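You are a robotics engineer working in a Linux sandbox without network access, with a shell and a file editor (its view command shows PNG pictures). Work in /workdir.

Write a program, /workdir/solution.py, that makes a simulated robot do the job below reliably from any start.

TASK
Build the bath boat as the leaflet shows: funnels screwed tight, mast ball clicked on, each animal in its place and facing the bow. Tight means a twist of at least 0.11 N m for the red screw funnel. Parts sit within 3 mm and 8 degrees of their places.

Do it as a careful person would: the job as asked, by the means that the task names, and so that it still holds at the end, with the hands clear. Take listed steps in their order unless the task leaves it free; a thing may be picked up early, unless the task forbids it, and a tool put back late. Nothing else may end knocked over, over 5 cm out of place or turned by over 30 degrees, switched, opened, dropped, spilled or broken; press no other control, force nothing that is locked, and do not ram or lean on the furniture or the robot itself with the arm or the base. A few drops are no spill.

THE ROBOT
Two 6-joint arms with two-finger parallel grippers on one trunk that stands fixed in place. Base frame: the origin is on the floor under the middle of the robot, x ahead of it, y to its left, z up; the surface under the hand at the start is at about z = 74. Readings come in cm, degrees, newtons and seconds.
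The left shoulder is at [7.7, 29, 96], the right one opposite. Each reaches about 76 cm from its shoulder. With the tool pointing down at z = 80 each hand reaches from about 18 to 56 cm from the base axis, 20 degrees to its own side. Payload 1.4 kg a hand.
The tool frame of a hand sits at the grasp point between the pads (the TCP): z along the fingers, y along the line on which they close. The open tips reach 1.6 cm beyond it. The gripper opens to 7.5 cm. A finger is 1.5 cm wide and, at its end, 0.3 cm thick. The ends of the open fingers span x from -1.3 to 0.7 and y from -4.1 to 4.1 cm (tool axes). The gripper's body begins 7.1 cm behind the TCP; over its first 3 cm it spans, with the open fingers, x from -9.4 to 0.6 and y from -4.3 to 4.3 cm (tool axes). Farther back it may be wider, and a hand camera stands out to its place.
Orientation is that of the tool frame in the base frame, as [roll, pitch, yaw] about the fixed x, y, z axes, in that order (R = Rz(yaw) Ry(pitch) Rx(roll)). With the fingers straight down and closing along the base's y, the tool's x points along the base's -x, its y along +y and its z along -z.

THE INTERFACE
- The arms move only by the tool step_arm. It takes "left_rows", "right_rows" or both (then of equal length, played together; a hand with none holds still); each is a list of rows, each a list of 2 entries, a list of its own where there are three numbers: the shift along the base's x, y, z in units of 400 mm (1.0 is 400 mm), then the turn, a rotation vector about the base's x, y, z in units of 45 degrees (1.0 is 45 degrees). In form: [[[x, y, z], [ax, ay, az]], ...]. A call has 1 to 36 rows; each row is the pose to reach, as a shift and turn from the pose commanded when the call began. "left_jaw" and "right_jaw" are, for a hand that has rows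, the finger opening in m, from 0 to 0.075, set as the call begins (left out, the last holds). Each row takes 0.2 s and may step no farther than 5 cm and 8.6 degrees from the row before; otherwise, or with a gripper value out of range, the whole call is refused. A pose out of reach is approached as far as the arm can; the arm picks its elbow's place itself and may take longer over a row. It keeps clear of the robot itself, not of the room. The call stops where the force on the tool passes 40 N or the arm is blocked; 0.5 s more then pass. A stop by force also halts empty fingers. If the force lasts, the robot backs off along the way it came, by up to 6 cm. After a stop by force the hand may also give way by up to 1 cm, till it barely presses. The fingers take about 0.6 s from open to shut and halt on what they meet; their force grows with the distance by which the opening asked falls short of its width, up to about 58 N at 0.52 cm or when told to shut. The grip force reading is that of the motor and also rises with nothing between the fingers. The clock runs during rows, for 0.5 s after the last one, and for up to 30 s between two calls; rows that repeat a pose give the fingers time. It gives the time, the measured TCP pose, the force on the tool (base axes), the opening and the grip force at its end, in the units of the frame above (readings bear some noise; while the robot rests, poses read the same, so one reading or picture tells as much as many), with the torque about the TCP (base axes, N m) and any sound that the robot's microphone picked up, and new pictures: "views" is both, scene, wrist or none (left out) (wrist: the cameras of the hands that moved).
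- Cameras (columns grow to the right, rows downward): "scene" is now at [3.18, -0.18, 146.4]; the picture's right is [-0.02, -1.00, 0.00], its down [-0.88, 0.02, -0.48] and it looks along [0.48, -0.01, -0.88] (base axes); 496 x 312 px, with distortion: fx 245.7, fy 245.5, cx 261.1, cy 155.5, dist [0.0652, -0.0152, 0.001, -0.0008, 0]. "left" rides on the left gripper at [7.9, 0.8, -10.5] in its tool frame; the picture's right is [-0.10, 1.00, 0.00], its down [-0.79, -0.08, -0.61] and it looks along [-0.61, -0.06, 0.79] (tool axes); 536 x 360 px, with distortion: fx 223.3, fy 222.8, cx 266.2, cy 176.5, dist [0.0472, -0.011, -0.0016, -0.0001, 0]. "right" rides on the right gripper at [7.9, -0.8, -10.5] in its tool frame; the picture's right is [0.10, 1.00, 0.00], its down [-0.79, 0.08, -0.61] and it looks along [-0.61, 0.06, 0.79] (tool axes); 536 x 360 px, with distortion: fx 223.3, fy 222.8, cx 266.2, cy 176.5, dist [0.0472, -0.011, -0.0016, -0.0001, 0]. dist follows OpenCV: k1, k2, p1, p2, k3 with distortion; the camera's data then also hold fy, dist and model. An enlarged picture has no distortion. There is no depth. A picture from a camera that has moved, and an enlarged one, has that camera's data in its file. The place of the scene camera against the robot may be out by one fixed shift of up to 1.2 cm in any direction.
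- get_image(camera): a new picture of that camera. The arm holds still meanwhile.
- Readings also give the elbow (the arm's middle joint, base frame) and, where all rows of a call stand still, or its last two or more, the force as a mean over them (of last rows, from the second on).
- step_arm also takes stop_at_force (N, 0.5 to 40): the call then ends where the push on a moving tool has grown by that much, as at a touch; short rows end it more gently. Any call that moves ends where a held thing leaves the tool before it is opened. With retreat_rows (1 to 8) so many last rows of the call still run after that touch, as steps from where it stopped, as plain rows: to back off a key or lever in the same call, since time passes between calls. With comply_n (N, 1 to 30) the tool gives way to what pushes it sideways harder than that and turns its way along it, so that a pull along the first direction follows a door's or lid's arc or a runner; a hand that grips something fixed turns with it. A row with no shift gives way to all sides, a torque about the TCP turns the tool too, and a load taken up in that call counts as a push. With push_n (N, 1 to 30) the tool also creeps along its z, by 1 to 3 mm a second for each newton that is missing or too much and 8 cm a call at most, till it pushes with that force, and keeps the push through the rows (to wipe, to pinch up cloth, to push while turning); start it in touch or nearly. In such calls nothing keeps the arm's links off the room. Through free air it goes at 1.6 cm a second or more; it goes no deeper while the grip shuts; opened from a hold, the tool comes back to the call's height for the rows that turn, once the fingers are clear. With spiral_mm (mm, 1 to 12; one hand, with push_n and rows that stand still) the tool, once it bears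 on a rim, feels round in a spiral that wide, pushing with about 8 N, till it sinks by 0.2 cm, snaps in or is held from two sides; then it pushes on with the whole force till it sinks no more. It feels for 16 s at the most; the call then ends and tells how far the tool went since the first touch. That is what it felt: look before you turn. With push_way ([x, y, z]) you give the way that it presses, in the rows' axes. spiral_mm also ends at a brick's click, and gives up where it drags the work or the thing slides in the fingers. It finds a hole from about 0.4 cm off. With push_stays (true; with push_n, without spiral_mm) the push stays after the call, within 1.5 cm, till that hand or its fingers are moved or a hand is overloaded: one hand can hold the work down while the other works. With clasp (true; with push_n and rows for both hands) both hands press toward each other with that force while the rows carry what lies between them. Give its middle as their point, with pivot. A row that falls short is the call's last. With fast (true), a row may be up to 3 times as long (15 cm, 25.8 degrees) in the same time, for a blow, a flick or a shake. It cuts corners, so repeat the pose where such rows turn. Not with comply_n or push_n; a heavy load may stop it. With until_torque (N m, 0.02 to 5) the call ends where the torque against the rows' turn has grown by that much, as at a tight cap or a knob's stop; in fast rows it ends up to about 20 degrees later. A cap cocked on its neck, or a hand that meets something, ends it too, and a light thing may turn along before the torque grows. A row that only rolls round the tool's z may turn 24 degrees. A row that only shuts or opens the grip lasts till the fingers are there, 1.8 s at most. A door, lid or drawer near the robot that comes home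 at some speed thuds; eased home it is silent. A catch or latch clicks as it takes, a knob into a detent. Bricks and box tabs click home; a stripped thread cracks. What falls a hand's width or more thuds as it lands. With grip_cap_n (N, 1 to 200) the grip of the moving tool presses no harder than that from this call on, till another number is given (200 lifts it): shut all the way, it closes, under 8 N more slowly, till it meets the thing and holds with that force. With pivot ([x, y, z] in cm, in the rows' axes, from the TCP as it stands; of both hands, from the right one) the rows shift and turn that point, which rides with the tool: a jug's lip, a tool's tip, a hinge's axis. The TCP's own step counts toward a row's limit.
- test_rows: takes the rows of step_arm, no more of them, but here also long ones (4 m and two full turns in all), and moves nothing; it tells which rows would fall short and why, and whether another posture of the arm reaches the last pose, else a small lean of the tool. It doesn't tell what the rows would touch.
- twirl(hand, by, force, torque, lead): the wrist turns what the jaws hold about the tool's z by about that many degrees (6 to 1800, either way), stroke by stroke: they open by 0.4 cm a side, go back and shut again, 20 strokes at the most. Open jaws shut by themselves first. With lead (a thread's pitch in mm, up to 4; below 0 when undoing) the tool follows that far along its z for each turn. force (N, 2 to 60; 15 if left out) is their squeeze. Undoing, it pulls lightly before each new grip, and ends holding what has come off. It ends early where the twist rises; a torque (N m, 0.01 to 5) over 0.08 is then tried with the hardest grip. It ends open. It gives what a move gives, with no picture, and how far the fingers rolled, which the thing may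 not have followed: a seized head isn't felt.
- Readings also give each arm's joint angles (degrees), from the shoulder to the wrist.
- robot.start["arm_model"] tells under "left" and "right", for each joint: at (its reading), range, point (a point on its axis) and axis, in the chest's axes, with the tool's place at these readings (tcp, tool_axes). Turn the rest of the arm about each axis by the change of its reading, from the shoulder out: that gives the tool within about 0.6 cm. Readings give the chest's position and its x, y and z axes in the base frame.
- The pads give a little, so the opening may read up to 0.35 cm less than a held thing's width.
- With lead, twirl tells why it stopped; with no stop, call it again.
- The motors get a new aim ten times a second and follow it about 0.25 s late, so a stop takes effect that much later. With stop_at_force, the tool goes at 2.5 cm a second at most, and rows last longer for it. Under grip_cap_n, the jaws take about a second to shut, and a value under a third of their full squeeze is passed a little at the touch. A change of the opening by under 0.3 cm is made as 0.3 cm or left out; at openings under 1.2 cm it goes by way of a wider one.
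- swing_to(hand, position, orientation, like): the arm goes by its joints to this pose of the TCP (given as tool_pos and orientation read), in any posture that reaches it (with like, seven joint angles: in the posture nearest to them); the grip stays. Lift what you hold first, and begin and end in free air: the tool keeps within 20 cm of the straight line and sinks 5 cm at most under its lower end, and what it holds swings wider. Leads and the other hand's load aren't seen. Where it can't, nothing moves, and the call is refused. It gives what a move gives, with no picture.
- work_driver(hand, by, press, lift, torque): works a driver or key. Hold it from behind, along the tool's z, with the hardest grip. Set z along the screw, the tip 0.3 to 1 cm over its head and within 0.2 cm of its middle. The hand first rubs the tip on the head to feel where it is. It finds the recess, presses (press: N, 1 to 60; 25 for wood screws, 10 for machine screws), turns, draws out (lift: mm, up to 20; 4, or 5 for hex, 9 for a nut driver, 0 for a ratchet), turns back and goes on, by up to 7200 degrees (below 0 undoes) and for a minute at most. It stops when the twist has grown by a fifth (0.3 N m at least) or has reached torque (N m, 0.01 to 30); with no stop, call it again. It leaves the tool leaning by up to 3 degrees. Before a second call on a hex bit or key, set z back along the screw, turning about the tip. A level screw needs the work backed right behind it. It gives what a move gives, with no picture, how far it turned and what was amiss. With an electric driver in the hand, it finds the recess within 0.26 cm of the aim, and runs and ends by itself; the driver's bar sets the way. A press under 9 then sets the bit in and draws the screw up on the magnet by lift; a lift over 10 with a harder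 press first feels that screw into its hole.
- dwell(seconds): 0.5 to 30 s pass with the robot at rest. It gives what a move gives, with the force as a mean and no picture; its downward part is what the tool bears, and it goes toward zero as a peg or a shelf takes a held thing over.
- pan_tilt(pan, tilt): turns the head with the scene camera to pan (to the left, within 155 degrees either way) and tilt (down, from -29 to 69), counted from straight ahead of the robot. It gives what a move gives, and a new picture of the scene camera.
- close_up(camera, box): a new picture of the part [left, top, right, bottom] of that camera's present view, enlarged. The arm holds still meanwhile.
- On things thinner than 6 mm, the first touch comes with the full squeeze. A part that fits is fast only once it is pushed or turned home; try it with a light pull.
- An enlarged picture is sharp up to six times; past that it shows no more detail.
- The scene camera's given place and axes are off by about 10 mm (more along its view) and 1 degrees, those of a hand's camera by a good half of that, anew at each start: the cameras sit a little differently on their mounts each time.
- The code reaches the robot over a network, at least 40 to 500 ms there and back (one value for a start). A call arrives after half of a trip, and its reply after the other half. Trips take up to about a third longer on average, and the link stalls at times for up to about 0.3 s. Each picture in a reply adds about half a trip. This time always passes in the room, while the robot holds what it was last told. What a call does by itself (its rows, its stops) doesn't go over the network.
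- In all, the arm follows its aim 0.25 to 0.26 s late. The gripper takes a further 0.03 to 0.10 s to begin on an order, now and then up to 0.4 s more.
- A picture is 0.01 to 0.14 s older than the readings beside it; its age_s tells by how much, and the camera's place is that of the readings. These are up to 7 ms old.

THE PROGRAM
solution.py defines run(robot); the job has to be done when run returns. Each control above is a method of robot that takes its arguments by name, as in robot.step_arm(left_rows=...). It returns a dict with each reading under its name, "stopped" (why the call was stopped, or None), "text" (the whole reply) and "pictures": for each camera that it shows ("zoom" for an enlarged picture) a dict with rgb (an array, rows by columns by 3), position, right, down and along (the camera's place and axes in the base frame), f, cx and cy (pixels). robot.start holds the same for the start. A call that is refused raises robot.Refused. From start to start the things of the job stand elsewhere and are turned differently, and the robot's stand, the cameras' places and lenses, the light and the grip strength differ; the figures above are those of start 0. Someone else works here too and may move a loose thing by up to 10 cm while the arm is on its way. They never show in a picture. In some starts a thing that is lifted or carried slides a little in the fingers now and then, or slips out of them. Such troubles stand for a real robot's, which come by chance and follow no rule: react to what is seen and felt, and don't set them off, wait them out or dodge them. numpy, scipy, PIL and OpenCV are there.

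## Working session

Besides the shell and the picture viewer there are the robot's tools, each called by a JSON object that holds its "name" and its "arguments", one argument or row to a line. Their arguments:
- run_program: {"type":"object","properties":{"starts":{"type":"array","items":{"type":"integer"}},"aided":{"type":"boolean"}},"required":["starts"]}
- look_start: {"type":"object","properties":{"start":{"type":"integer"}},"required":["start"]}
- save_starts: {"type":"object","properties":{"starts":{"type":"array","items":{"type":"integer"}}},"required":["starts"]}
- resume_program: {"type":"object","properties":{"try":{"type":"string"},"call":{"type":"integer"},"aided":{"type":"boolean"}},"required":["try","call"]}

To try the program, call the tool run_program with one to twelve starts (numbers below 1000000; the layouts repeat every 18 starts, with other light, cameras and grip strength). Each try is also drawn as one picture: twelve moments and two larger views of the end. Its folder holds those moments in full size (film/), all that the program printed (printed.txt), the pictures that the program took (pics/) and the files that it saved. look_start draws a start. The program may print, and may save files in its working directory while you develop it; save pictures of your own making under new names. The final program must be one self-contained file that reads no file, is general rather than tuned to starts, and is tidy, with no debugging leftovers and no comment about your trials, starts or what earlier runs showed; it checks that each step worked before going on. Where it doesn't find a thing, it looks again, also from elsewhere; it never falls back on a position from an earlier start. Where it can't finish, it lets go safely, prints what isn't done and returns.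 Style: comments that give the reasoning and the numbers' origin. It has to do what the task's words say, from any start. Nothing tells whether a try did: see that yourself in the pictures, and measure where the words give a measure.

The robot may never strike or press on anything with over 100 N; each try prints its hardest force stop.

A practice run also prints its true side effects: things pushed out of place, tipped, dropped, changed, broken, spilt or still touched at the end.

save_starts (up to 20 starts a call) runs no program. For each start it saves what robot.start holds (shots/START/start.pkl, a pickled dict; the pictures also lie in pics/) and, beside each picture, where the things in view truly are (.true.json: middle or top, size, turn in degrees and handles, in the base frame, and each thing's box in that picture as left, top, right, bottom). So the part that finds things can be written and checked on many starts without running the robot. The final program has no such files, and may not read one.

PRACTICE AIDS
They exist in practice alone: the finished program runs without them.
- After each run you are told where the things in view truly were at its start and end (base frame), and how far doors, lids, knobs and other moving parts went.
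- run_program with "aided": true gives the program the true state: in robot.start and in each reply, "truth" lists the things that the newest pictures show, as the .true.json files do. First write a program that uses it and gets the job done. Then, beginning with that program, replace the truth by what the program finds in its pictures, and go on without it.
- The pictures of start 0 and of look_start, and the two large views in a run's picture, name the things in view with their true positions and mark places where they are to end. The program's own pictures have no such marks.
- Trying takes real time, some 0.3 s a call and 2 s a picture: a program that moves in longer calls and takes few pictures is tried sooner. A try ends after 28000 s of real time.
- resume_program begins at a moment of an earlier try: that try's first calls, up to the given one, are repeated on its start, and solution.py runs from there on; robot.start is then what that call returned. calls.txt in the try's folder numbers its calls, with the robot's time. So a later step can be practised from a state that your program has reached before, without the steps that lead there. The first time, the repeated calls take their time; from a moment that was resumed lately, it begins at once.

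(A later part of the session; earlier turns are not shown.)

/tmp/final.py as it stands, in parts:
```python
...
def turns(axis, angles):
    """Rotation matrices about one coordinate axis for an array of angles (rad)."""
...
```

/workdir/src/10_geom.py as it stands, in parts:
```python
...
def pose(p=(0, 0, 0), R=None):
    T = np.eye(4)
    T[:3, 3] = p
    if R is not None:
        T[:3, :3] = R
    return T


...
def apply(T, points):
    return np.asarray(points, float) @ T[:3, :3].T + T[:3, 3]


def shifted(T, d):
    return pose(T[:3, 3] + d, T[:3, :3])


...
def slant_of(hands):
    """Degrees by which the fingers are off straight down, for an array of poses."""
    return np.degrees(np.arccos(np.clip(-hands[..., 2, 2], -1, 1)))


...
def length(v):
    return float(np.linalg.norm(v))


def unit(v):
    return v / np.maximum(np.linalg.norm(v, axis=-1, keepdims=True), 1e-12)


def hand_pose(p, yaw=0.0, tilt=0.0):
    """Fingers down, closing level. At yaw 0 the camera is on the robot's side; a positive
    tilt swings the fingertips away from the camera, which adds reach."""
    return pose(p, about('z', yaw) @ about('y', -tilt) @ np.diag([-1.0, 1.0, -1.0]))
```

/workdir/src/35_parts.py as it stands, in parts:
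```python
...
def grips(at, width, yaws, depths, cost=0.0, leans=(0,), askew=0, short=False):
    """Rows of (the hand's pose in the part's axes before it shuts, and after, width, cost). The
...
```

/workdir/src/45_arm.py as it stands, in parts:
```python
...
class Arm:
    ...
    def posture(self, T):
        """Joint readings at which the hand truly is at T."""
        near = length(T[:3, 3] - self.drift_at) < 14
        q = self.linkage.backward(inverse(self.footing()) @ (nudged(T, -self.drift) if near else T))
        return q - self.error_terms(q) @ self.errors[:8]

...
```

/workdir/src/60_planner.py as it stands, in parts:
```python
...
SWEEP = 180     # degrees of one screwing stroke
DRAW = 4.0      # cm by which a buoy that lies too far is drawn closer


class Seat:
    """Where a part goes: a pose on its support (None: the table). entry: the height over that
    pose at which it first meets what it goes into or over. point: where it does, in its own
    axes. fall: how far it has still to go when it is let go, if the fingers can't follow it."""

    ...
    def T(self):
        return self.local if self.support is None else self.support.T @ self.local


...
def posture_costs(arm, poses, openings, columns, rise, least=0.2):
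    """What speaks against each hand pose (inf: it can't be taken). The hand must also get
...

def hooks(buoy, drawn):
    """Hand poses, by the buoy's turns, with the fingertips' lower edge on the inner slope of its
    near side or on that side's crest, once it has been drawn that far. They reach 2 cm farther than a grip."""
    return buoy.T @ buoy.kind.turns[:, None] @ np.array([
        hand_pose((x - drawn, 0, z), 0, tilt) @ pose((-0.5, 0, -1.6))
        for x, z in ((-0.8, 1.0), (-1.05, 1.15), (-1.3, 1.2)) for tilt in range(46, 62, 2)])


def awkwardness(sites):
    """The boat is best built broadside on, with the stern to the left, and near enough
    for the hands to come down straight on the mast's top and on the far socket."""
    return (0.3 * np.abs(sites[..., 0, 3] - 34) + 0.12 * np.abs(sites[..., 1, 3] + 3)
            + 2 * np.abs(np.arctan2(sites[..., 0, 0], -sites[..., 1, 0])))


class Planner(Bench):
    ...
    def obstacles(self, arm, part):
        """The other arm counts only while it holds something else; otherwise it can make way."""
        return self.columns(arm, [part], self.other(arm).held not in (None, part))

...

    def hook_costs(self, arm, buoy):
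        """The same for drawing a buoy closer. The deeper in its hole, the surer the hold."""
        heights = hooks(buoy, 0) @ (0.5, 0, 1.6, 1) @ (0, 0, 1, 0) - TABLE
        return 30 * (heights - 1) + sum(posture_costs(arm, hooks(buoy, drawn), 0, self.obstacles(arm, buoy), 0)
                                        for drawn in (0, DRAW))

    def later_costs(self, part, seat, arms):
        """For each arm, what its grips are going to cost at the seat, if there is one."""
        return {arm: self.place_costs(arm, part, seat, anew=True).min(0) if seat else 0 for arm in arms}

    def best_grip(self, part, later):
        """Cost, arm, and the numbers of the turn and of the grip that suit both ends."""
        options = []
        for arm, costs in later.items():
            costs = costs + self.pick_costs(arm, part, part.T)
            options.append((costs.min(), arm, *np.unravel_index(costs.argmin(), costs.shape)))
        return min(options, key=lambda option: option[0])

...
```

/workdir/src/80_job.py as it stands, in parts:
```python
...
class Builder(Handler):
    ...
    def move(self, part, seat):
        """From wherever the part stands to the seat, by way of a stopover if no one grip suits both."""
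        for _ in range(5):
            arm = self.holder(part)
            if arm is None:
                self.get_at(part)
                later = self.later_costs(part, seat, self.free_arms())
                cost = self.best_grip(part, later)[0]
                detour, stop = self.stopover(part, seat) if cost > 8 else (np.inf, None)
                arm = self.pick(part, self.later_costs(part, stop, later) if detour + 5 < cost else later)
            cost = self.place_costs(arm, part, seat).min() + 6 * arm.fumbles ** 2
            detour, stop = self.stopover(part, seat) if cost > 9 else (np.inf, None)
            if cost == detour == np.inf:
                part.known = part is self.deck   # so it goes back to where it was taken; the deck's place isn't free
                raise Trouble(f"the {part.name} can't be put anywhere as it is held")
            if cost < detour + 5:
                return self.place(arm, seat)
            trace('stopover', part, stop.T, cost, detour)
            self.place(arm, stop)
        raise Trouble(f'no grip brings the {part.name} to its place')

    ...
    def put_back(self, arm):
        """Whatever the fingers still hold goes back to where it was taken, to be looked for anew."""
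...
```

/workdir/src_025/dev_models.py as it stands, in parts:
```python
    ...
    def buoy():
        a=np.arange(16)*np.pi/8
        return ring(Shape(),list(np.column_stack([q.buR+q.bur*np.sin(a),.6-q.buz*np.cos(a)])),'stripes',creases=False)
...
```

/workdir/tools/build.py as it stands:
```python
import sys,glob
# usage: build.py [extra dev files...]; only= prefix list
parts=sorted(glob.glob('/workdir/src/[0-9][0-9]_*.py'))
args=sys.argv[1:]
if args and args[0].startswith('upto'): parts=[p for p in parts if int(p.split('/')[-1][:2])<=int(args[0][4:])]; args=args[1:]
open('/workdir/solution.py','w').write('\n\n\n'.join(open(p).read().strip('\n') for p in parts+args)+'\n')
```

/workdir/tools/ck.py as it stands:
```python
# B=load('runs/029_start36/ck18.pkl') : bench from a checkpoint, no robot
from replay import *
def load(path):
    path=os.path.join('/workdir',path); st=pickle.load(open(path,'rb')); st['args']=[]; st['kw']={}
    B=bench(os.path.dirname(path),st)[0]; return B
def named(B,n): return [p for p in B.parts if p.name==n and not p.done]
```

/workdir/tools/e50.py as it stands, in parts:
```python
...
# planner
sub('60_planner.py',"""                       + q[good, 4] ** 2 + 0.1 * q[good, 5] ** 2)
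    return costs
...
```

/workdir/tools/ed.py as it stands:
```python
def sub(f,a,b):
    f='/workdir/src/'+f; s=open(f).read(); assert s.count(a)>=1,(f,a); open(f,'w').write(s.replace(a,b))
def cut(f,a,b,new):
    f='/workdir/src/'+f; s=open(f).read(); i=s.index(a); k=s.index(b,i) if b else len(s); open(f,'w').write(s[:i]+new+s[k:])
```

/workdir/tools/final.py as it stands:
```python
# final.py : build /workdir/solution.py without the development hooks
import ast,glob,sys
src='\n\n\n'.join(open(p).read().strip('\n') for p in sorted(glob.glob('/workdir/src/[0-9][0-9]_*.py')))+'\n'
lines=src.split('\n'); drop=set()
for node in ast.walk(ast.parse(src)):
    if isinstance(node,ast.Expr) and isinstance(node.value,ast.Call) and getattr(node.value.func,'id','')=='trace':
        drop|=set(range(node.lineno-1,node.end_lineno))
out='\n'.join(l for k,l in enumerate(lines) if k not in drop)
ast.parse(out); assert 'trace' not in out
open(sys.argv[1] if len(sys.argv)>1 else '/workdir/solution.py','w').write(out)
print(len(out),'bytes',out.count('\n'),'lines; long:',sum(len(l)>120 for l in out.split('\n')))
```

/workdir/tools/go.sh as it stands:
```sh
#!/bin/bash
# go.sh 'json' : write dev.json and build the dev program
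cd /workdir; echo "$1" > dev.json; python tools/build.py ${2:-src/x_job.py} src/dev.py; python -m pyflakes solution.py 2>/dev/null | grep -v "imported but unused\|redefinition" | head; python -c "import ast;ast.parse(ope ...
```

```bash
cd /workdir/tools && python - <<'P'
from ed import *
sub('80_job.py','''                part.known = part is self.deck   # so it goes back to where it was taken; the deck's place isn't free
''','''                if part is not self.deck:   # where that was taken, the hull stands now
                    self.put_back(arm)
''')
cut('60_planner.py','def hooks(buoy, drawn):','def awkwardness','''def hooks(buoy, drawn):
    """The hand's poses, by the buoy's turns, once it has drawn the buoy that far."""
    return buoy.T @ buoy.kind.turns[:, None] @ pose((-drawn, 0, 0)) @ HOOKS


''')
sub('60_planner.py','''DRAW = 4.0      # cm by which a buoy that lies too far is drawn closer
''','''DRAW = 4.0      # cm by which a buoy that lies too far is drawn closer
# For that the fingertips' lower edge bears on the inner slope of its near side or, less surely,
# on that side's crest. So the hand reaches 2 cm farther than with a grip.
HOOKS, HOOK_COSTS = map(np.array, zip(*[
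    (hand_pose((x, 0, z), 0, tilt) @ pose((-0.5, 0, -1.6)), cost)
    for x, z, cost in ((-0.8, 1.0, 0), (-1.05, 1.2, 3), (-1.3, 1.2, 6)) for tilt in range(46, 62, 2)]))
''')
cut('60_planner.py','    def hook_costs(self','    def later_costs(self','''    def hook_costs(self, arm, buoy):
        """The same for drawing a buoy closer."""
        return HOOK_COSTS + sum(posture_costs(arm, hooks(buoy, drawn), 0, self.obstacles(arm, buoy), 0)
                                for drawn in (0, DRAW))

''')
P
cd /workdir; cat > tools/t49.py <<'P'
from ck import *
B=load('runs/032_start79/ck11.pkl')
p=max(named(B,'buoy'),key=lambda p:p.T[0,3])
arm=B.arms[0]; base=p.local; way=unit(np.append((p.T[:3,3]-arm.linkage.base)[:2],0))
for d in np.arange(-1.5,3,.25):
    p.local=shifted(base,way*d); c=B.hook_costs(arm,p); k=np.unravel_index(c.argmin(),c.shape)
    g,a,t,j=B.best_grip(p,dict.fromkeys(B.arms,0))
    print(d,'%.1f'%length((p.T[:3,3]-arm.linkage.base-arm.errors[8:11])[:2]),'%.1f'%c.min(),HOOK_COSTS[k[1]],slant_of(hooks(p,0)[k]).round(),np.degrees(arm.posture(hooks(p,0)[k])).round(),'%.1f'%g,slant_of(p.kind.grips[j]).round(),p.kind.grips[j][:3,3])
k=p.kind
for g,c in zip(k.grips,k.costs): print(slant_of(g).round(),apply(g,(.5,0,1.6)),apply(g,(-.27,0,1.6)),c)
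P
cd tools; python t49.py; cd ..; python tools/t15.py 7 6 0
```

```text
-1.5 69.7 3.3 0 54.0 [-22.  75.  35.  19.  -6.  -8.] 2.6 54.0 [-0.91  0.    1.54]
-1.25 69.9 3.5 0 54.0 [-22.  76.  34.  20.  -6.  -8.] 2.9 54.0 [-0.91  0.    1.54]
-1.0 70.2 3.6 0 56.0 [-22.  75.  36.  16.  -6.  -8.] 3.3 54.0 [-0.91  0.    1.54]
-0.75 70.4 3.7 0 56.0 [-22.  76.  34.  17.  -6.  -8.] 3.6 54.0 [-0.91  0.    1.54]
-0.5 70.7 3.9 0 56.0 [-22.  77.  33.  18.  -6.  -8.] 4.3 54.0 [-0.91  0.    1.54]
-0.25 70.9 4.1 0 56.0 [-22.  78.  30.  19.  -6.  -8.] 5.4 54.0 [-0.91  0.    1.54]
0.0 71.2 4.4 0 56.0 [-22.  79.  28.  20.  -6.  -8.] inf 30.0 [0.76 0.   1.78]
0.25 71.4 4.7 0 56.0 [-22.  80.  26.  21.  -6.  -8.] inf 30.0 [0.76 0.   1.78]
0.5 71.7 5.0 0 56.0 [-22.  81.  23.  22.  -6.  -8.] inf 30.0 [0.76 0.   1.78]
0.75 71.9 5.4 0 56.0 [-22.  83.  20.  24.  -6.  -8.] inf 30.0 [0.76 0.   1.78]
1.0 72.2 5.9 0 56.0 [-22.  85.  17.  26.  -6.  -8.] inf 30.0 [0.76 0.   1.78]
1.25 72.4 7.0 0 56.0 [-22.  87.  13.  28.  -6.  -8.] inf 30.0 [0.76 0.   1.78]
1.5 72.7 10.0 3 56.0 [-22.  86.  13.  28.  -6.  -8.] inf 30.0 [0.76 0.   1.78]
1.75 72.9 12.0 3 58.0 [-22.  84.  18.  22.  -6.  -7.] inf 30.0 [0.76 0.   1.78]
2.0 73.2 12.9 3 58.0 [-22.  86.  15.  24.  -6.  -7.] inf 30.0 [0.76 0.   1.78]
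2.25 73.4 15.9 6 58.0 [-22.  86.  15.  24.  -6.  -7.] inf 30.0 [0.76 0.   1.78]
2.5 73.7 inf 0 46.0 [-24.  89.  -0.  50. -17. -21.] inf 30.0 [0.76 0.   1.78]
2.75 73.9 inf 0 46.0 [-24.  89.  -0.  50. -17. -21.] inf 30.0 [0.76 0.   1.78]
30.0 [-0.47  0.    0.64] [0.2  0.   0.26] 0.09000000000000001
30.0 [-0.54  0.    0.51] [0.12 0.   0.13] 0.0
22.0 [-0.47  0.    0.55] [0.25 0.   0.26] 0.09000000000000001
22.0 [-0.52  0.    0.41] [0.19 0.   0.12] 0.0
12.0 [-0.45  0.    0.43] [0.3  0.   0.27] 0.09000000000000001
12.0 [-0.48  0.    0.28] [0.27 0.   0.12] 0.0
0.0 [-0.4  0.   0.3] [0.37 0.   0.3 ] 0.09000000000000001
0.0 [-0.4   0.    0.15] [0.37 0.   0.15] 0.0
10.0 [-0.34  0.    0.2 ] [0.42 0.   0.33] 0.09000000000000001
10.0 [-0.31  0.    0.05] [0.45 0.   0.19] 0.0
20.0 [-0.26  0.    0.11] [0.46 0.   0.38] 0.09000000000000001
20.0 [-0.21  0.    0.03] [0.51 0.   0.29] 0.0
30.0 [-0.17  0.    0.04] [0.5  0.   0.43] 0.09000000000000001
30.0 [-0.09  0.    0.02] [0.57 0.   0.41] 0.0
38.0 [-0.09  0.    0.02] [0.52 0.   0.5 ] 0.09000000000000001
38.0 [0.   0.   0.02] [0.61 0.   0.5 ] 0.0
45.0 [-0.01  0.    0.03] [0.53 0.   0.57] 0.09000000000000001
45.0 [0.09 0.   0.03] [0.64 0.   0.57] 0.0
50.0 [0.04 0.   0.03] [0.54 0.   0.62] 0.09000000000000001
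50.0 [0.16 0.   0.03] [0.65 0.   0.62] 0.0
54.0 [0.09 0.   0.2 ] [0.54 0.   0.82] 0.09000000000000001
7 site [34. -2.] -90; deck aside 0.2 0.1 [ 40. -42.] 150; buoy 25/9; pennant inf/9; lion body inf/5; giraffe head inf/4 tows h0 d0 d0 d2 d3 d11 trim ['0.4', '0.6'] 15s
6 site [35. -4.] -90; deck aside 0.3 0.3 [53. -9.] -90; buoy 14/5; lion body inf/5; fox body inf/7; lion head 10/4; fox head inf/7 tows h0 d0 d0 d2 d3 d11 trim ['0.4', '0.4'] 18s
0 site [34. -2.] -90; deck aside 0.6 0.5 [56. -9.] -75; lion body inf/3; lion head inf/4; fox head inf/6 tows h0 d0 d0 d3 d3 r11 trim ['0.4', '0.6'] 19s
```

```bash
cd /workdir && cp -r src backup/src_before_035 && python tools/final.py && python tools/lint.py solution.py; tools/go.sh '{}'
```

```text
154250 bytes 2983 lines; long: 0
attrs never read []
consts []
```

{"name": "run_program", "arguments": {
  "starts": [97,115,169,187,50,58,62,63,64,65,66,67]
}}

```text
start 97: the program ran to its end; ended at 2546 s after 1490 calls; force stops 0; side effects: none; picture: runs/035_start97/film.png
truly, at the start (base frame, cm): blue boat hull middle [54.1, 4.8, 80.1], turned -90.0 degrees; steel ballast bar middle [38.0, 29.5, 74.8], turned -2.0 degrees; red paddle wheel middle [33.1, 39.3, 76.1], turned -7.0 degrees; cream boat deck middle [37.3, 5.0, 75.4], turned -90.0 degrees; white boat cabin middle [52.7, 30.1, 76.0], turned 138.0 degrees; green cabin roof middle [56.2, 56.1, 74.5], turned 72.0 degrees; brown boat mast middle [47.2, -28.7, 80.3], turned -119.0 degrees; striped lifebuoy middle [40.4, -18.1, 74.6], turned 140.0 degrees; striped lifebuoy middle [71.3, 4.6, 74.6], turned 93.0 degrees; yellow pennant middle [71.0, -14.1, 75.5], turned 78.0 degrees; giraffe body middle [46.8, -20.7, 77.4], turned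 146.0 degrees; giraffe head middle [68.7, -35.6, 75.8], turned 81.0 degrees; lion body middle [40.5, -26.7, 76.3], turned -21.0 degrees; lion head middle [57.0, -24.8, 75.8], turned -137.0 degrees; fox body middle [50.3, -34.6, 76.3], turned -19.0 degrees; fox head middle [31.6, -26.4, 75.7], turned -147.0 degrees
truly, at the end (base frame, cm): blue boat hull middle [34.0, 1.0, 80.1], turned -94.0 degrees; red paddle wheel middle [35.0, 15.5, 77.3], turned -94.0 degrees; cream boat deck middle [33.9, -1.2, 79.9], turned -94.0 degrees; white boat cabin middle [34.4, 6.3, 81.9], turned 86.0 degrees; green cabin roof middle [34.4, 6.2, 84.4], turned -94.0 degrees; brown boat mast middle [33.5, -5.9, 85.2], turned -77.0 degrees; striped lifebuoy middle [33.5, -5.8, 81.1], turned 58.0 degrees; striped lifebuoy middle [33.5, -5.9, 82.3], turned 75.0 degrees; yellow pennant middle [33.6, -4.6, 88.9], turned -93.0 degrees; giraffe body middle [33.3, -10.8, 82.3], turned 86.0 degrees; giraffe head middle [33.3, -11.2, 86.7], turned -93.0 degrees; lion body middle [31.1, -1.1, 81.2], turned 177.0 degrees; lion head middle [31.2, -1.2, 84.5], turned -93.0 degrees; fox body middle [36.7, -1.5, 81.2], turned -94.0 degrees; fox head middle [36.7, -2.1, 84.4], turned -94.0 degrees; red screw funnel middle [34.5, 8.9, 86.7], turned -85.0 degrees
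BUILT

start 115: the program ran to its end; ended at 2478 s after 1425 calls; force stops 0; side effects: none; picture: runs/035_start115/film.png
truly, at the start (base frame, cm): blue boat hull middle [54.1, 4.8, 80.1], turned -90.0 degrees; steel ballast bar middle [38.0, 29.5, 74.8], turned -2.0 degrees; red paddle wheel middle [33.1, 39.3, 76.1], turned -7.0 degrees; cream boat deck middle [37.3, 5.0, 75.4], turned -90.0 degrees; white boat cabin middle [52.7, 30.1, 76.0], turned 138.0 degrees; green cabin roof middle [56.2, 56.1, 74.5], turned 72.0 degrees; brown boat mast middle [47.2, -28.7, 80.3], turned -119.0 degrees; striped lifebuoy middle [40.4, -18.1, 74.6], turned 140.0 degrees; striped lifebuoy middle [71.3, 4.6, 74.6], turned 93.0 degrees; yellow pennant middle [71.0, -14.1, 75.5], turned 78.0 degrees; giraffe body middle [46.8, -20.7, 77.4], turned 146.0 degrees; giraffe head middle [68.7, -35.6, 75.8], turned 81.0 degrees; lion body middle [40.5, -26.7, 76.3], turned -21.0 degrees; lion head middle [57.0, -24.8, 75.8], turned -137.0 degrees; fox body middle [50.3, -34.6, 76.3], turned -19.0 degrees; fox head middle [31.6, -26.4, 75.7], turned -147.0 degrees
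truly, at the end (base frame, cm): blue boat hull middle [35.0, 0.7, 80.1], turned -96.0 degrees; red paddle wheel middle [36.4, 15.2, 77.3], turned -96.0 degrees; cream boat deck middle [34.8, -1.5, 79.9], turned -96.0 degrees; white boat cabin middle [35.5, 5.8, 81.9], turned 84.0 degrees; green cabin roof middle [35.6, 5.8, 84.4], turned -96.0 degrees; brown boat mast middle [34.3, -6.3, 85.2], turned -77.0 degrees; striped lifebuoy middle [34.3, -6.3, 81.1], turned 38.0 degrees; striped lifebuoy middle [34.3, -6.1, 82.3], turned 23.0 degrees; yellow pennant middle [34.5, -5.0, 88.9], turned -95.0 degrees; giraffe body middle [33.8, -11.2, 82.3], turned 85.0 degrees; giraffe head middle [33.7, -11.5, 86.7], turned -94.0 degrees; lion body middle [32.1, -1.4, 81.2], turned 174.0 degrees; lion head middle [32.1, -1.6, 84.5], turned -95.0 degrees; fox body middle [37.6, -2.0, 81.2], turned -96.0 degrees; fox head middle [37.5, -2.5, 84.4], turned -96.0 degrees; red screw funnel middle [35.8, 8.6, 86.7], turned -71.0 degrees
BUILT

start 169: the program ran to its end; ended at 2550 s after 1515 calls; force stops 0; side effects: none; picture: runs/035_start169/film.png
truly, at the start (base frame, cm): blue boat hull middle [54.1, 4.8, 80.1], turned -90.0 degrees; steel ballast bar middle [38.0, 29.5, 74.8], turned -2.0 degrees; red paddle wheel middle [33.1, 39.3, 76.1], turned -7.0 degrees; cream boat deck middle [37.3, 5.0, 75.4], turned -90.0 degrees; white boat cabin middle [52.7, 30.1, 76.0], turned 138.0 degrees; green cabin roof middle [56.2, 56.1, 74.5], turned 72.0 degrees; brown boat mast middle [47.2, -28.7, 80.3], turned -119.0 degrees; striped lifebuoy middle [40.4, -18.1, 74.6], turned 140.0 degrees; striped lifebuoy middle [71.3, 4.6, 74.6], turned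 93.0 degrees; yellow pennant middle [71.0, -14.1, 75.5], turned 78.0 degrees; giraffe body middle [46.8, -20.7, 77.4], turned 146.0 degrees; giraffe head middle [68.7, -35.6, 75.8], turned 81.0 degrees; lion body middle [40.5, -26.7, 76.3], turned -21.0 degrees; lion head middle [57.0, -24.8, 75.8], turned -137.0 degrees; fox body middle [50.3, -34.6, 76.3], turned -19.0 degrees; fox head middle [31.6, -26.4, 75.7], turned -147.0 degrees
truly, at the end (base frame, cm): blue boat hull middle [34.2, 0.2, 80.1], turned -96.0 degrees; red paddle wheel middle [35.9, 14.7, 77.3], turned -97.0 degrees; cream boat deck middle [34.0, -2.0, 79.9], turned -96.0 degrees; white boat cabin middle [34.8, 5.4, 81.9], turned 84.0 degrees; green cabin roof middle [34.8, 5.4, 84.4], turned -96.0 degrees; brown boat mast middle [33.4, -6.7, 85.2], turned -80.0 degrees; striped lifebuoy middle [33.4, -6.7, 81.1], turned 57.0 degrees; striped lifebuoy middle [33.4, -6.5, 82.3], turned 109.0 degrees; yellow pennant middle [33.6, -5.3, 88.9], turned -97.0 degrees; giraffe body middle [33.0, -11.7, 82.3], turned 84.0 degrees; giraffe head middle [32.9, -12.1, 86.7], turned -96.0 degrees; lion body middle [31.2, -1.8, 81.2], turned 173.0 degrees; lion head middle [31.3, -2.0, 84.5], turned -97.0 degrees; fox body middle [36.8, -2.4, 81.2], turned -96.0 degrees; fox head middle [36.7, -2.9, 84.4], turned -96.0 degrees; red screw funnel middle [35.1, 8.1, 86.7], turned -97.0 degrees
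BUILT

start 187: the program ran to its end; ended at 1932 s after 1263 calls; force stops 0; side effects: none; picture: runs/035_start187/film.png
truly, at the start (base frame, cm): blue boat hull middle [54.1, 4.8, 80.1], turned -90.0 degrees; steel ballast bar middle [38.0, 29.5, 74.8], turned -2.0 degrees; red paddle wheel middle [33.1, 39.3, 76.1], turned -7.0 degrees; cream boat deck middle [37.3, 5.0, 75.4], turned -90.0 degrees; white boat cabin middle [52.7, 30.1, 76.0], turned 138.0 degrees; green cabin roof middle [56.2, 56.1, 74.5], turned 72.0 degrees; brown boat mast middle [47.2, -28.7, 80.3], turned -119.0 degrees; striped lifebuoy middle [40.4, -18.1, 74.6], turned 140.0 degrees; striped lifebuoy middle [71.3, 4.6, 74.6], turned 93.0 degrees; yellow pennant middle [71.0, -14.1, 75.5], turned 78.0 degrees; giraffe body middle [46.8, -20.7, 77.4], turned 146.0 degrees; giraffe head middle [68.7, -35.6, 75.8], turned 81.0 degrees; lion body middle [40.5, -26.7, 76.3], turned -21.0 degrees; lion head middle [57.0, -24.8, 75.8], turned -137.0 degrees; fox body middle [50.3, -34.6, 76.3], turned -19.0 degrees; fox head middle [31.6, -26.4, 75.7], turned -147.0 degrees
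truly, at the end (base frame, cm): blue boat hull middle [30.2, -2.3, 80.1], turned -102.0 degrees; red paddle wheel middle [33.3, 12.0, 77.3], turned -102.0 degrees; cream boat deck middle [29.7, -4.6, 79.9], turned -102.0 degrees; white boat cabin middle [31.3, 2.8, 81.9], turned 78.0 degrees; green cabin roof middle [31.3, 2.8, 84.4], turned -102.0 degrees; brown boat mast middle [47.2, -28.7, 80.3], turned -119.0 degrees; striped lifebuoy middle [40.4, -18.1, 74.6], turned 140.0 degrees; striped lifebuoy middle [71.3, 4.6, 74.6], turned 93.0 degrees; yellow pennant middle [71.0, -14.1, 75.5], turned 78.0 degrees; giraffe body middle [46.8, -20.7, 77.4], turned 146.0 degrees; giraffe head middle [68.7, -35.6, 75.8], turned 81.0 degrees; lion body middle [40.5, -26.7, 76.3], turned -21.0 degrees; lion head middle [57.0, -24.8, 75.8], turned -137.0 degrees; fox body middle [50.3, -34.6, 76.3], turned -19.0 degrees; fox head middle [31.6, -26.4, 75.7], turned -147.0 degrees; red screw funnel middle [31.8, 5.5, 86.7], turned -90.0 degrees
FAILED ['funnel'] a funnel doesn't get tight

start 50: the program ran to its end; ended at 2570 s after 1527 calls; force stops 0; side effects: none; picture: runs/035_start50/film.png
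truly, at the start (base frame, cm): blue boat hull middle [58.7, 4.9, 80.1], turned -94.0 degrees; steel ballast bar middle [48.9, 37.7, 74.8], turned -88.0 degrees; red paddle wheel middle [40.1, 35.6, 76.1], turned 144.0 degrees; cream boat deck middle [42.8, 6.1, 75.4], turned -88.0 degrees; white boat cabin middle [68.8, 29.4, 76.0], turned -144.0 degrees; green cabin roof middle [40.2, 51.0, 74.5], turned 28.0 degrees; brown boat mast middle [38.8, -20.3, 80.3], turned -110.0 degrees; striped lifebuoy middle [31.8, -19.2, 74.6], turned 2.0 degrees; striped lifebuoy middle [54.1, -17.6, 74.6], turned 82.0 degrees; yellow pennant middle [36.4, -28.7, 75.5], turned 57.0 degrees; giraffe body middle [56.0, -42.3, 77.4], turned 51.0 degrees; giraffe head middle [56.8, -26.0, 75.8], turned 102.0 degrees; lion body middle [45.2, -18.4, 76.3], turned -163.0 degrees; lion head middle [34.1, -12.4, 75.8], turned 17.0 degrees; fox body middle [51.7, -34.6, 76.3], turned -98.0 degrees; fox head middle [61.7, -33.2, 75.7], turned -124.0 degrees
truly, at the end (base frame, cm): blue boat hull middle [37.6, 8.2, 80.1], turned -94.0 degrees; red paddle wheel middle [38.4, 22.7, 77.3], turned 87.0 degrees; cream boat deck middle [37.5, 5.9, 79.9], turned -94.0 degrees; white boat cabin middle [37.9, 13.4, 81.9], turned 86.0 degrees; green cabin roof middle [38.0, 13.4, 84.4], turned -94.0 degrees; brown boat mast middle [37.2, 1.2, 85.2], turned -85.0 degrees; striped lifebuoy middle [37.2, 1.1, 81.1], turned -62.0 degrees; striped lifebuoy middle [37.2, 1.1, 82.3], turned 123.0 degrees; yellow pennant middle [37.4, 2.6, 88.9], turned -96.0 degrees; giraffe body middle [36.8, -3.7, 82.3], turned 87.0 degrees; giraffe head middle [36.8, -4.1, 86.7], turned -93.0 degrees; lion body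 middle [34.7, 6.1, 81.2], turned 87.0 degrees; lion head middle [34.7, 5.9, 84.5], turned -93.0 degrees; fox body middle [40.3, 5.7, 81.2], turned 177.0 degrees; fox head middle [40.2, 5.1, 84.4], turned -94.0 degrees; red screw funnel middle [37.7, 10.7, 86.7], turned -5.0 degrees
BUILT

start 58: the program ran to its end; ended at 2462 s after 1509 calls; force stops 0; side effects: none; picture: runs/035_start58/film.png
truly, at the start (base frame, cm): blue boat hull middle [64.1, 3.7, 80.1], turned -180.0 degrees; red paddle wheel middle [33.9, 26.0, 76.1], turned -10.0 degrees; cream boat deck middle [38.8, 5.0, 75.4], turned -90.0 degrees; white boat cabin middle [60.1, 24.2, 76.0], turned -25.0 degrees; green cabin roof middle [49.4, 39.8, 74.5], turned -65.0 degrees; brown boat mast middle [37.2, -20.9, 80.3], turned -104.0 degrees; striped lifebuoy middle [35.7, -35.4, 74.6], turned -80.0 degrees; striped lifebuoy middle [52.6, -31.2, 74.6], turned -163.0 degrees; yellow pennant middle [61.3, -40.1, 75.5], turned 52.0 degrees; giraffe body middle [49.8, -10.4, 77.4], turned -150.0 degrees; giraffe head middle [44.0, -22.4, 75.8], turned -167.0 degrees; lion body middle [50.2, -43.5, 76.3], turned -132.0 degrees; lion head middle [45.4, -15.8, 75.8], turned -169.0 degrees; fox body middle [62.4, -9.2, 76.3], turned -78.0 degrees; fox head middle [61.4, -16.6, 75.7], turned -100.0 degrees; red screw funnel middle [49.8, 50.9, 75.8], turned 128.0 degrees
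truly, at the end (base frame, cm): blue boat hull middle [35.3, -1.0, 80.1], turned -92.0 degrees; red paddle wheel middle [36.0, 13.5, 77.3], turned -92.0 degrees; cream boat deck middle [35.1, -3.3, 79.9], turned -92.0 degrees; white boat cabin middle [35.4, 4.2, 81.9], turned -92.0 degrees; green cabin roof middle [35.5, 4.2, 84.4], turned -92.0 degrees; brown boat mast middle [34.9, -8.0, 85.2], turned -61.0 degrees; striped lifebuoy middle [34.8, -8.0, 81.1], turned -61.0 degrees; striped lifebuoy middle [34.8, -8.0, 82.3], turned 137.0 degrees; yellow pennant middle [35.0, -6.7, 88.9], turned -92.0 degrees; giraffe body middle [34.8, -13.0, 82.3], turned 178.0 degrees; giraffe head middle [34.8, -13.4, 86.7], turned -93.0 degrees; lion body middle [32.3, -3.3, 81.2], turned -92.0 degrees; lion head middle [32.3, -3.5, 84.5], turned -92.0 degrees; fox body middle [38.0, -3.5, 81.2], turned -92.0 degrees; fox head middle [38.0, -4.0, 84.4], turned -92.0 degrees; red screw funnel middle [35.6, 6.9, 86.7], turned 140.0 degrees
BUILT

start 62: the program ran to its end; ended at 2959 s after 1549 calls; force stops 0; side effects: none; picture: runs/035_start62/film.png
truly, at the start (base frame, cm): blue boat hull middle [64.3, 2.7, 80.1], turned -2.0 degrees; steel ballast bar middle [54.9, 38.0, 74.8], turned 69.0 degrees; red paddle wheel middle [27.6, 27.8, 76.1], turned 56.0 degrees; cream boat deck middle [32.5, 2.8, 75.4], turned -89.0 degrees; white boat cabin middle [38.8, 43.5, 76.0], turned 27.0 degrees; green cabin roof middle [52.9, 21.6, 74.5], turned -142.0 degrees; brown boat mast middle [37.1, -33.2, 80.3], turned -99.0 degrees; striped lifebuoy middle [32.8, -17.0, 74.6], turned -100.0 degrees; striped lifebuoy middle [31.0, -25.2, 74.6],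 turned 163.0 degrees; yellow pennant middle [47.4, -30.4, 75.5], turned 130.0 degrees; giraffe body middle [56.1, -8.3, 77.4], turned -39.0 degrees; giraffe head middle [45.0, -18.0, 75.8], turned -173.0 degrees; lion body middle [62.6, -37.0, 76.3], turned 119.0 degrees; lion head middle [55.3, -33.8, 75.8], turned 11.0 degrees; fox body middle [53.3, -15.6, 76.3], turned 30.0 degrees; fox head middle [38.2, -43.1, 75.7], turned -171.0 degrees
truly, at the end (base frame, cm): blue boat hull middle [34.1, 2.3, 80.1], turned -94.0 degrees; red paddle wheel middle [35.3, 16.8, 77.3], turned -94.0 degrees; cream boat deck middle [34.0, 0.1, 79.9], turned -94.0 degrees; white boat cabin middle [34.4, 7.5, 81.9], turned -94.0 degrees; green cabin roof middle [34.5, 7.4, 84.4], turned 86.0 degrees; brown boat mast middle [33.7, -4.7, 85.2], turned -55.0 degrees; striped lifebuoy middle [33.6, -4.7, 82.3], turned -90.0 degrees; striped lifebuoy middle [33.7, -4.5, 81.1], turned 96.0 degrees; yellow pennant middle [33.8, -3.3, 88.9], turned -95.0 degrees; giraffe body middle [33.4, -9.6, 82.3], turned 177.0 degrees; giraffe head middle [33.4, -10.0, 86.7], turned -94.0 degrees; lion body middle [31.2, 0.1, 81.2], turned -4.0 degrees; lion head middle [31.2, 0.0, 84.5], turned -94.0 degrees; fox body middle [36.8, -0.2, 81.2], turned 86.0 degrees; fox head middle [36.8, -0.7, 84.4], turned -94.0 degrees; red screw funnel middle [34.3, 4.8, 86.7], turned -179.0 degrees
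BUILT

start 63: the program ran to its end; ended at 2603 s after 1500 calls; force stops 0; side effects: none; picture: runs/035_start63/film.png
truly, at the start (base frame, cm): blue boat hull middle [53.8, -16.2, 80.1], turned -90.0 degrees; steel ballast bar middle [34.9, 6.5, 74.8], turned -162.0 degrees; red paddle wheel middle [49.4, 8.1, 76.1], turned 105.0 degrees; cream boat deck middle [37.0, -14.8, 75.4], turned -88.0 degrees; white boat cabin middle [45.6, 25.2, 76.0], turned -104.0 degrees; green cabin roof middle [36.3, 18.3, 74.5], turned 97.0 degrees; brown boat mast middle [42.2, -52.1, 80.3], turned -76.0 degrees; striped lifebuoy middle [60.2, -61.1, 74.6], turned -62.0 degrees; striped lifebuoy middle [47.8, -43.6, 74.6], turned -2.0 degrees; yellow pennant middle [59.0, -39.7, 75.5], turned 80.0 degrees; giraffe body middle [40.9, -35.2, 77.4], turned -103.0 degrees; giraffe head middle [67.7, -9.1, 75.8], turned 48.0 degrees; lion body middle [47.8, -51.2, 76.3], turned 176.0 degrees; lion head middle [66.3, -24.5, 75.8], turned 80.0 degrees; fox body middle [45.1, -60.0, 76.3], turned 24.0 degrees; fox head middle [55.0, -45.7, 75.7], turned 9.0 degrees
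truly, at the end (base frame, cm): blue boat hull middle [33.8, -14.7, 80.1], turned -98.0 degrees; red paddle wheel middle [36.0, -0.3, 77.3], turned 82.0 degrees; cream boat deck middle [33.4, -16.9, 79.9], turned -98.0 degrees; white boat cabin middle [34.6, -9.6, 81.9], turned 82.0 degrees; green cabin roof middle [34.5, -9.6, 84.4], turned 81.0 degrees; brown boat mast middle [32.6, -21.7, 85.2], turned -43.0 degrees; striped lifebuoy middle [32.5, -21.8, 82.3], turned -164.0 degrees; striped lifebuoy middle [32.5, -21.7, 81.1], turned -118.0 degrees; yellow pennant middle [32.7, -20.3, 88.9], turned -97.0 degrees; giraffe body middle [32.0, -26.6, 82.3], turned -98.0 degrees; giraffe head middle [31.9, -27.0, 86.7], turned -98.0 degrees; lion body middle [30.7, -16.6, 81.2], turned 172.0 degrees; lion head middle [30.6, -16.8, 84.5], turned -97.0 degrees; fox body middle [36.2, -17.5, 81.2], turned 172.0 degrees; fox head middle [36.1, -18.0, 84.4], turned -99.0 degrees; red screw funnel middle [34.9, -6.9, 86.7], turned -157.0 degrees
BUILT

start 64: the program ran to its end; ended at 2608 s after 1505 calls; force stops 0; side effects: none; picture: runs/035_start64/film.png
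truly, at the start (base frame, cm): blue boat hull middle [64.3, -9.7, 80.1], turned 21.0 degrees; steel ballast bar middle [59.3, 29.6, 74.8], turned -169.0 degrees; red paddle wheel middle [41.4, 30.6, 76.1], turned 85.0 degrees; cream boat deck middle [32.9, -0.5, 75.4], turned -85.0 degrees; white boat cabin middle [48.5, 7.7, 76.0], turned -159.0 degrees; green cabin roof middle [51.3, 19.4, 74.5], turned -1.0 degrees; brown boat mast middle [41.7, -45.7, 80.3], turned -127.0 degrees; striped lifebuoy middle [34.7, -21.9, 74.6], turned 31.0 degrees; striped lifebuoy middle [34.7, -43.6, 74.6], turned -17.0 degrees; giraffe body middle [41.1, -27.1, 77.4], turned 123.0 degrees; giraffe head middle [26.1, -25.1, 75.8], turned 17.0 degrees; lion body middle [56.0, -30.8, 76.3], turned 77.0 degrees; lion head middle [41.3, -21.3, 75.8], turned 66.0 degrees; fox body middle [48.8, -27.6, 76.3], turned -75.0 degrees; fox head middle [55.5, -38.0, 75.7], turned -138.0 degrees; red screw funnel middle [49.1, 26.7, 75.8], turned 5.0 degrees
truly, at the end (base frame, cm): blue boat hull middle [34.5, -0.2, 80.1], turned -95.0 degrees; red paddle wheel middle [35.9, 14.3, 77.3], turned -95.0 degrees; cream boat deck middle [34.2, -2.5, 79.9], turned -96.0 degrees; white boat cabin middle [35.0, 5.0, 81.9], turned 84.0 degrees; green cabin roof middle [35.0, 5.0, 84.4], turned -96.0 degrees; brown boat mast middle [33.7, -7.2, 85.2], turned -75.0 degrees; striped lifebuoy middle [33.8, -7.3, 82.3], turned 71.0 degrees; striped lifebuoy middle [33.6, -7.3, 81.1], turned -56.0 degrees; yellow pennant middle [33.9, -5.9, 88.9], turned -96.0 degrees; giraffe body middle [33.3, -12.1, 82.3], turned 84.0 degrees; giraffe head middle [33.3, -12.5, 86.7], turned -96.0 degrees; lion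 body middle [31.4, -2.3, 81.2], turned 84.0 degrees; lion head middle [31.4, -2.5, 84.5], turned -95.0 degrees; fox body middle [37.1, -2.9, 81.2], turned 174.0 degrees; fox head middle [37.0, -3.4, 84.4], turned -96.0 degrees; red screw funnel middle [35.3, 7.7, 86.7], turned 55.0 degrees
BUILT

start 65: the program ran to its end; ended at 2249 s after 1305 calls; force stops 0; side effects: none; picture: runs/035_start65/film.png
truly, at the start (base frame, cm): blue boat hull middle [66.9, -10.2, 80.1], turned -21.0 degrees; steel ballast bar middle [56.1, 7.7, 74.8], turned 67.0 degrees; red paddle wheel middle [33.9, 24.3, 76.1], turned 51.0 degrees; cream boat deck middle [41.4, -7.2, 75.4], turned -91.0 degrees; white boat cabin middle [52.4, 34.9, 76.0], turned -166.0 degrees; green cabin roof middle [47.4, 16.3, 74.5], turned -20.0 degrees; brown boat mast middle [51.0, -48.0, 80.3], turned -129.0 degrees; striped lifebuoy middle [40.9, -25.9, 74.6], turned -2.0 degrees; striped lifebuoy middle [40.4, -33.2, 74.6], turned -24.0 degrees; yellow pennant middle [62.6, -45.8, 75.5], turned -37.0 degrees; giraffe body middle [57.9, -33.0, 77.4], turned -88.0 degrees; giraffe head middle [35.7, -51.1, 75.8], turned -49.0 degrees; lion body middle [37.4, -42.2, 76.3], turned -79.0 degrees; lion head middle [71.3, -26.7, 75.8], turned 98.0 degrees; fox body middle [50.8, -31.9, 76.3], turned -145.0 degrees; fox head middle [67.2, -33.6, 75.7], turned -57.0 degrees
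truly, at the end (base frame, cm): blue boat hull middle [36.3, -8.5, 80.1], turned -89.0 degrees; red paddle wheel middle [36.2, 6.0, 77.3], turned -89.0 degrees; cream boat deck middle [36.3, -10.8, 79.9], turned -89.0 degrees; white boat cabin middle [36.3, -3.3, 81.9], turned 91.0 degrees; green cabin roof middle [36.3, -3.2, 84.4], turned -89.0 degrees; brown boat mast middle [36.3, -15.5, 85.2], turned -38.0 degrees; striped lifebuoy middle [36.3, -15.6, 82.3], turned -13.0 degrees; striped lifebuoy middle [36.4, -15.6, 81.1], turned -42.0 degrees; yellow pennant middle [36.2, -14.1, 88.9], turned -88.0 degrees; giraffe body middle [36.5, -20.5, 82.3], turned 2.0 degrees; giraffe head middle [36.5, -20.9, 86.7], turned -88.0 degrees; lion body middle [33.5, -10.9, 81.2], turned -179.0 degrees; lion head middle [33.5, -11.0, 84.5], turned -88.0 degrees; fox body middle [39.1, -10.9, 81.2], turned -89.0 degrees; fox head middle [39.1, -11.4, 84.4], turned -90.0 degrees; red screw funnel middle [36.2, -0.5, 86.7], turned 43.0 degrees
BUILT

start 66: the program ran to its end; ended at 2427 s after 1409 calls; force stops 0; side effects: none; picture: runs/035_start66/film.png
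truly, at the start (base frame, cm): blue boat hull middle [66.4, -3.4, 80.1], turned 16.0 degrees; steel ballast bar middle [51.3, 12.4, 74.8], turned -159.0 degrees; red paddle wheel middle [42.7, 24.7, 76.1], turned -79.0 degrees; cream boat deck middle [38.5, -1.6, 75.4], turned -92.0 degrees; white boat cabin middle [61.6, 20.0, 76.0], turned -9.0 degrees; green cabin roof middle [42.6, 38.8, 74.5], turned 8.0 degrees; brown boat mast middle [44.5, -33.3, 80.3], turned -71.0 degrees; striped lifebuoy middle [48.7, -21.7, 74.6], turned 142.0 degrees; yellow pennant middle [51.0, -41.4, 75.5], turned 52.0 degrees; giraffe body middle [37.8, -33.8, 77.4], turned -84.0 degrees; lion body middle [39.4, -26.2, 76.3], turned -48.0 degrees; lion head middle [60.3, -39.9, 75.8], turned -57.0 degrees; fox body middle [51.5, -48.0, 76.3], turned -21.0 degrees; fox head middle [60.9, -19.7, 75.7], turned 70.0 degrees; red screw funnel middle [56.1, 35.3, 75.8], turned -154.0 degrees; red screw funnel middle [50.5, 23.7, 75.8], turned 9.0 degrees
truly, at the end (base frame, cm): blue boat hull middle [36.4, 0.4, 80.1], turned -91.0 degrees; red paddle wheel middle [36.4, 15.0, 77.3], turned -91.0 degrees; cream boat deck middle [36.3, -1.8, 79.9], turned -91.0 degrees; white boat cabin middle [36.5, 5.6, 81.9], turned -91.0 degrees; green cabin roof middle [36.5, 5.6, 84.4], turned -91.0 degrees; brown boat mast middle [36.2, -6.5, 85.2], turned -42.0 degrees; striped lifebuoy middle [36.2, -6.4, 81.1], turned 116.0 degrees; striped lifebuoy middle [36.1, -6.4, 82.3], turned -25.0 degrees; yellow pennant middle [36.2, -5.2, 88.9], turned -91.0 degrees; giraffe body middle [36.2, -11.5, 82.3], turned -91.0 degrees; giraffe head middle [36.2, -11.8, 86.7], turned -90.0 degrees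; lion body middle [33.5, -1.9, 81.2], turned 89.0 degrees; lion head middle [33.5, -2.1, 84.5], turned -91.0 degrees; fox body middle [39.1, -1.9, 81.2], turned 89.0 degrees; fox head middle [39.1, -2.3, 84.4], turned -91.0 degrees; red screw funnel middle [36.5, 8.4, 86.7], turned 148.0 degrees
BUILT

start 67: the program ran to its end; ended at 2260 s after 1331 calls; force stops 0; side effects: none; picture: runs/035_start67/film.png
truly, at the start (base frame, cm): blue boat hull middle [52.2, 3.7, 80.1], turned -87.0 degrees; steel ballast bar middle [37.3, 26.8, 74.8], turned -27.0 degrees; red paddle wheel middle [35.7, 35.7, 76.1], turned 179.0 degrees; cream boat deck middle [34.0, 4.5, 75.4], turned -100.0 degrees; white boat cabin middle [55.2, 31.2, 76.0], turned -94.0 degrees; green cabin roof middle [40.4, 53.4, 74.5], turned -163.0 degrees; brown boat mast middle [38.8, -34.1, 80.3], turned -91.0 degrees; striped lifebuoy middle [51.3, -20.5, 74.6], turned 78.0 degrees; striped lifebuoy middle [30.7, -23.1, 74.6], turned 178.0 degrees; yellow pennant middle [28.6, -38.9, 75.5], turned 5.0 degrees; giraffe body middle [30.0, -33.4, 77.4], turned 82.0 degrees; giraffe head middle [41.4, -17.7, 75.8], turned 11.0 degrees; lion body middle [71.3, -3.5, 76.3], turned -99.0 degrees; lion head middle [62.6, -28.4, 75.8], turned -5.0 degrees; fox body middle [40.6, -39.3, 76.3], turned 41.0 degrees; fox head middle [41.7, -27.9, 75.7], turned -128.0 degrees
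truly, at the end (base frame, cm): blue boat hull middle [33.3, 1.0, 80.1], turned -88.0 degrees; red paddle wheel middle [32.7, 15.6, 77.3], turned 92.0 degrees; cream boat deck middle [33.3, -1.3, 79.9], turned -89.0 degrees; white boat cabin middle [33.2, 6.2, 81.9], turned 92.0 degrees; green cabin roof middle [33.2, 6.2, 84.4], turned 91.0 degrees; brown boat mast middle [33.4, -6.1, 85.2], turned -47.0 degrees; striped lifebuoy middle [33.4, -6.2, 82.3], turned 154.0 degrees; striped lifebuoy middle [33.5, -6.1, 81.1], turned 150.0 degrees; yellow pennant middle [33.4, -4.7, 88.9], turned -88.0 degrees; giraffe body middle [33.5, -11.0, 82.3], turned 91.0 degrees; giraffe head middle [33.5, -11.4, 86.7], turned -88.0 degrees; lion body middle [30.5, -1.4, 81.2], turned 92.0 degrees; lion head middle [30.6, -1.6, 84.5], turned -88.0 degrees; fox body middle [36.1, -1.3, 81.2], turned 1.0 degrees; fox head middle [36.1, -1.9, 84.4], turned -88.0 degrees; red screw funnel middle [33.2, 3.6, 86.7], turned 76.0 degrees
BUILT
```

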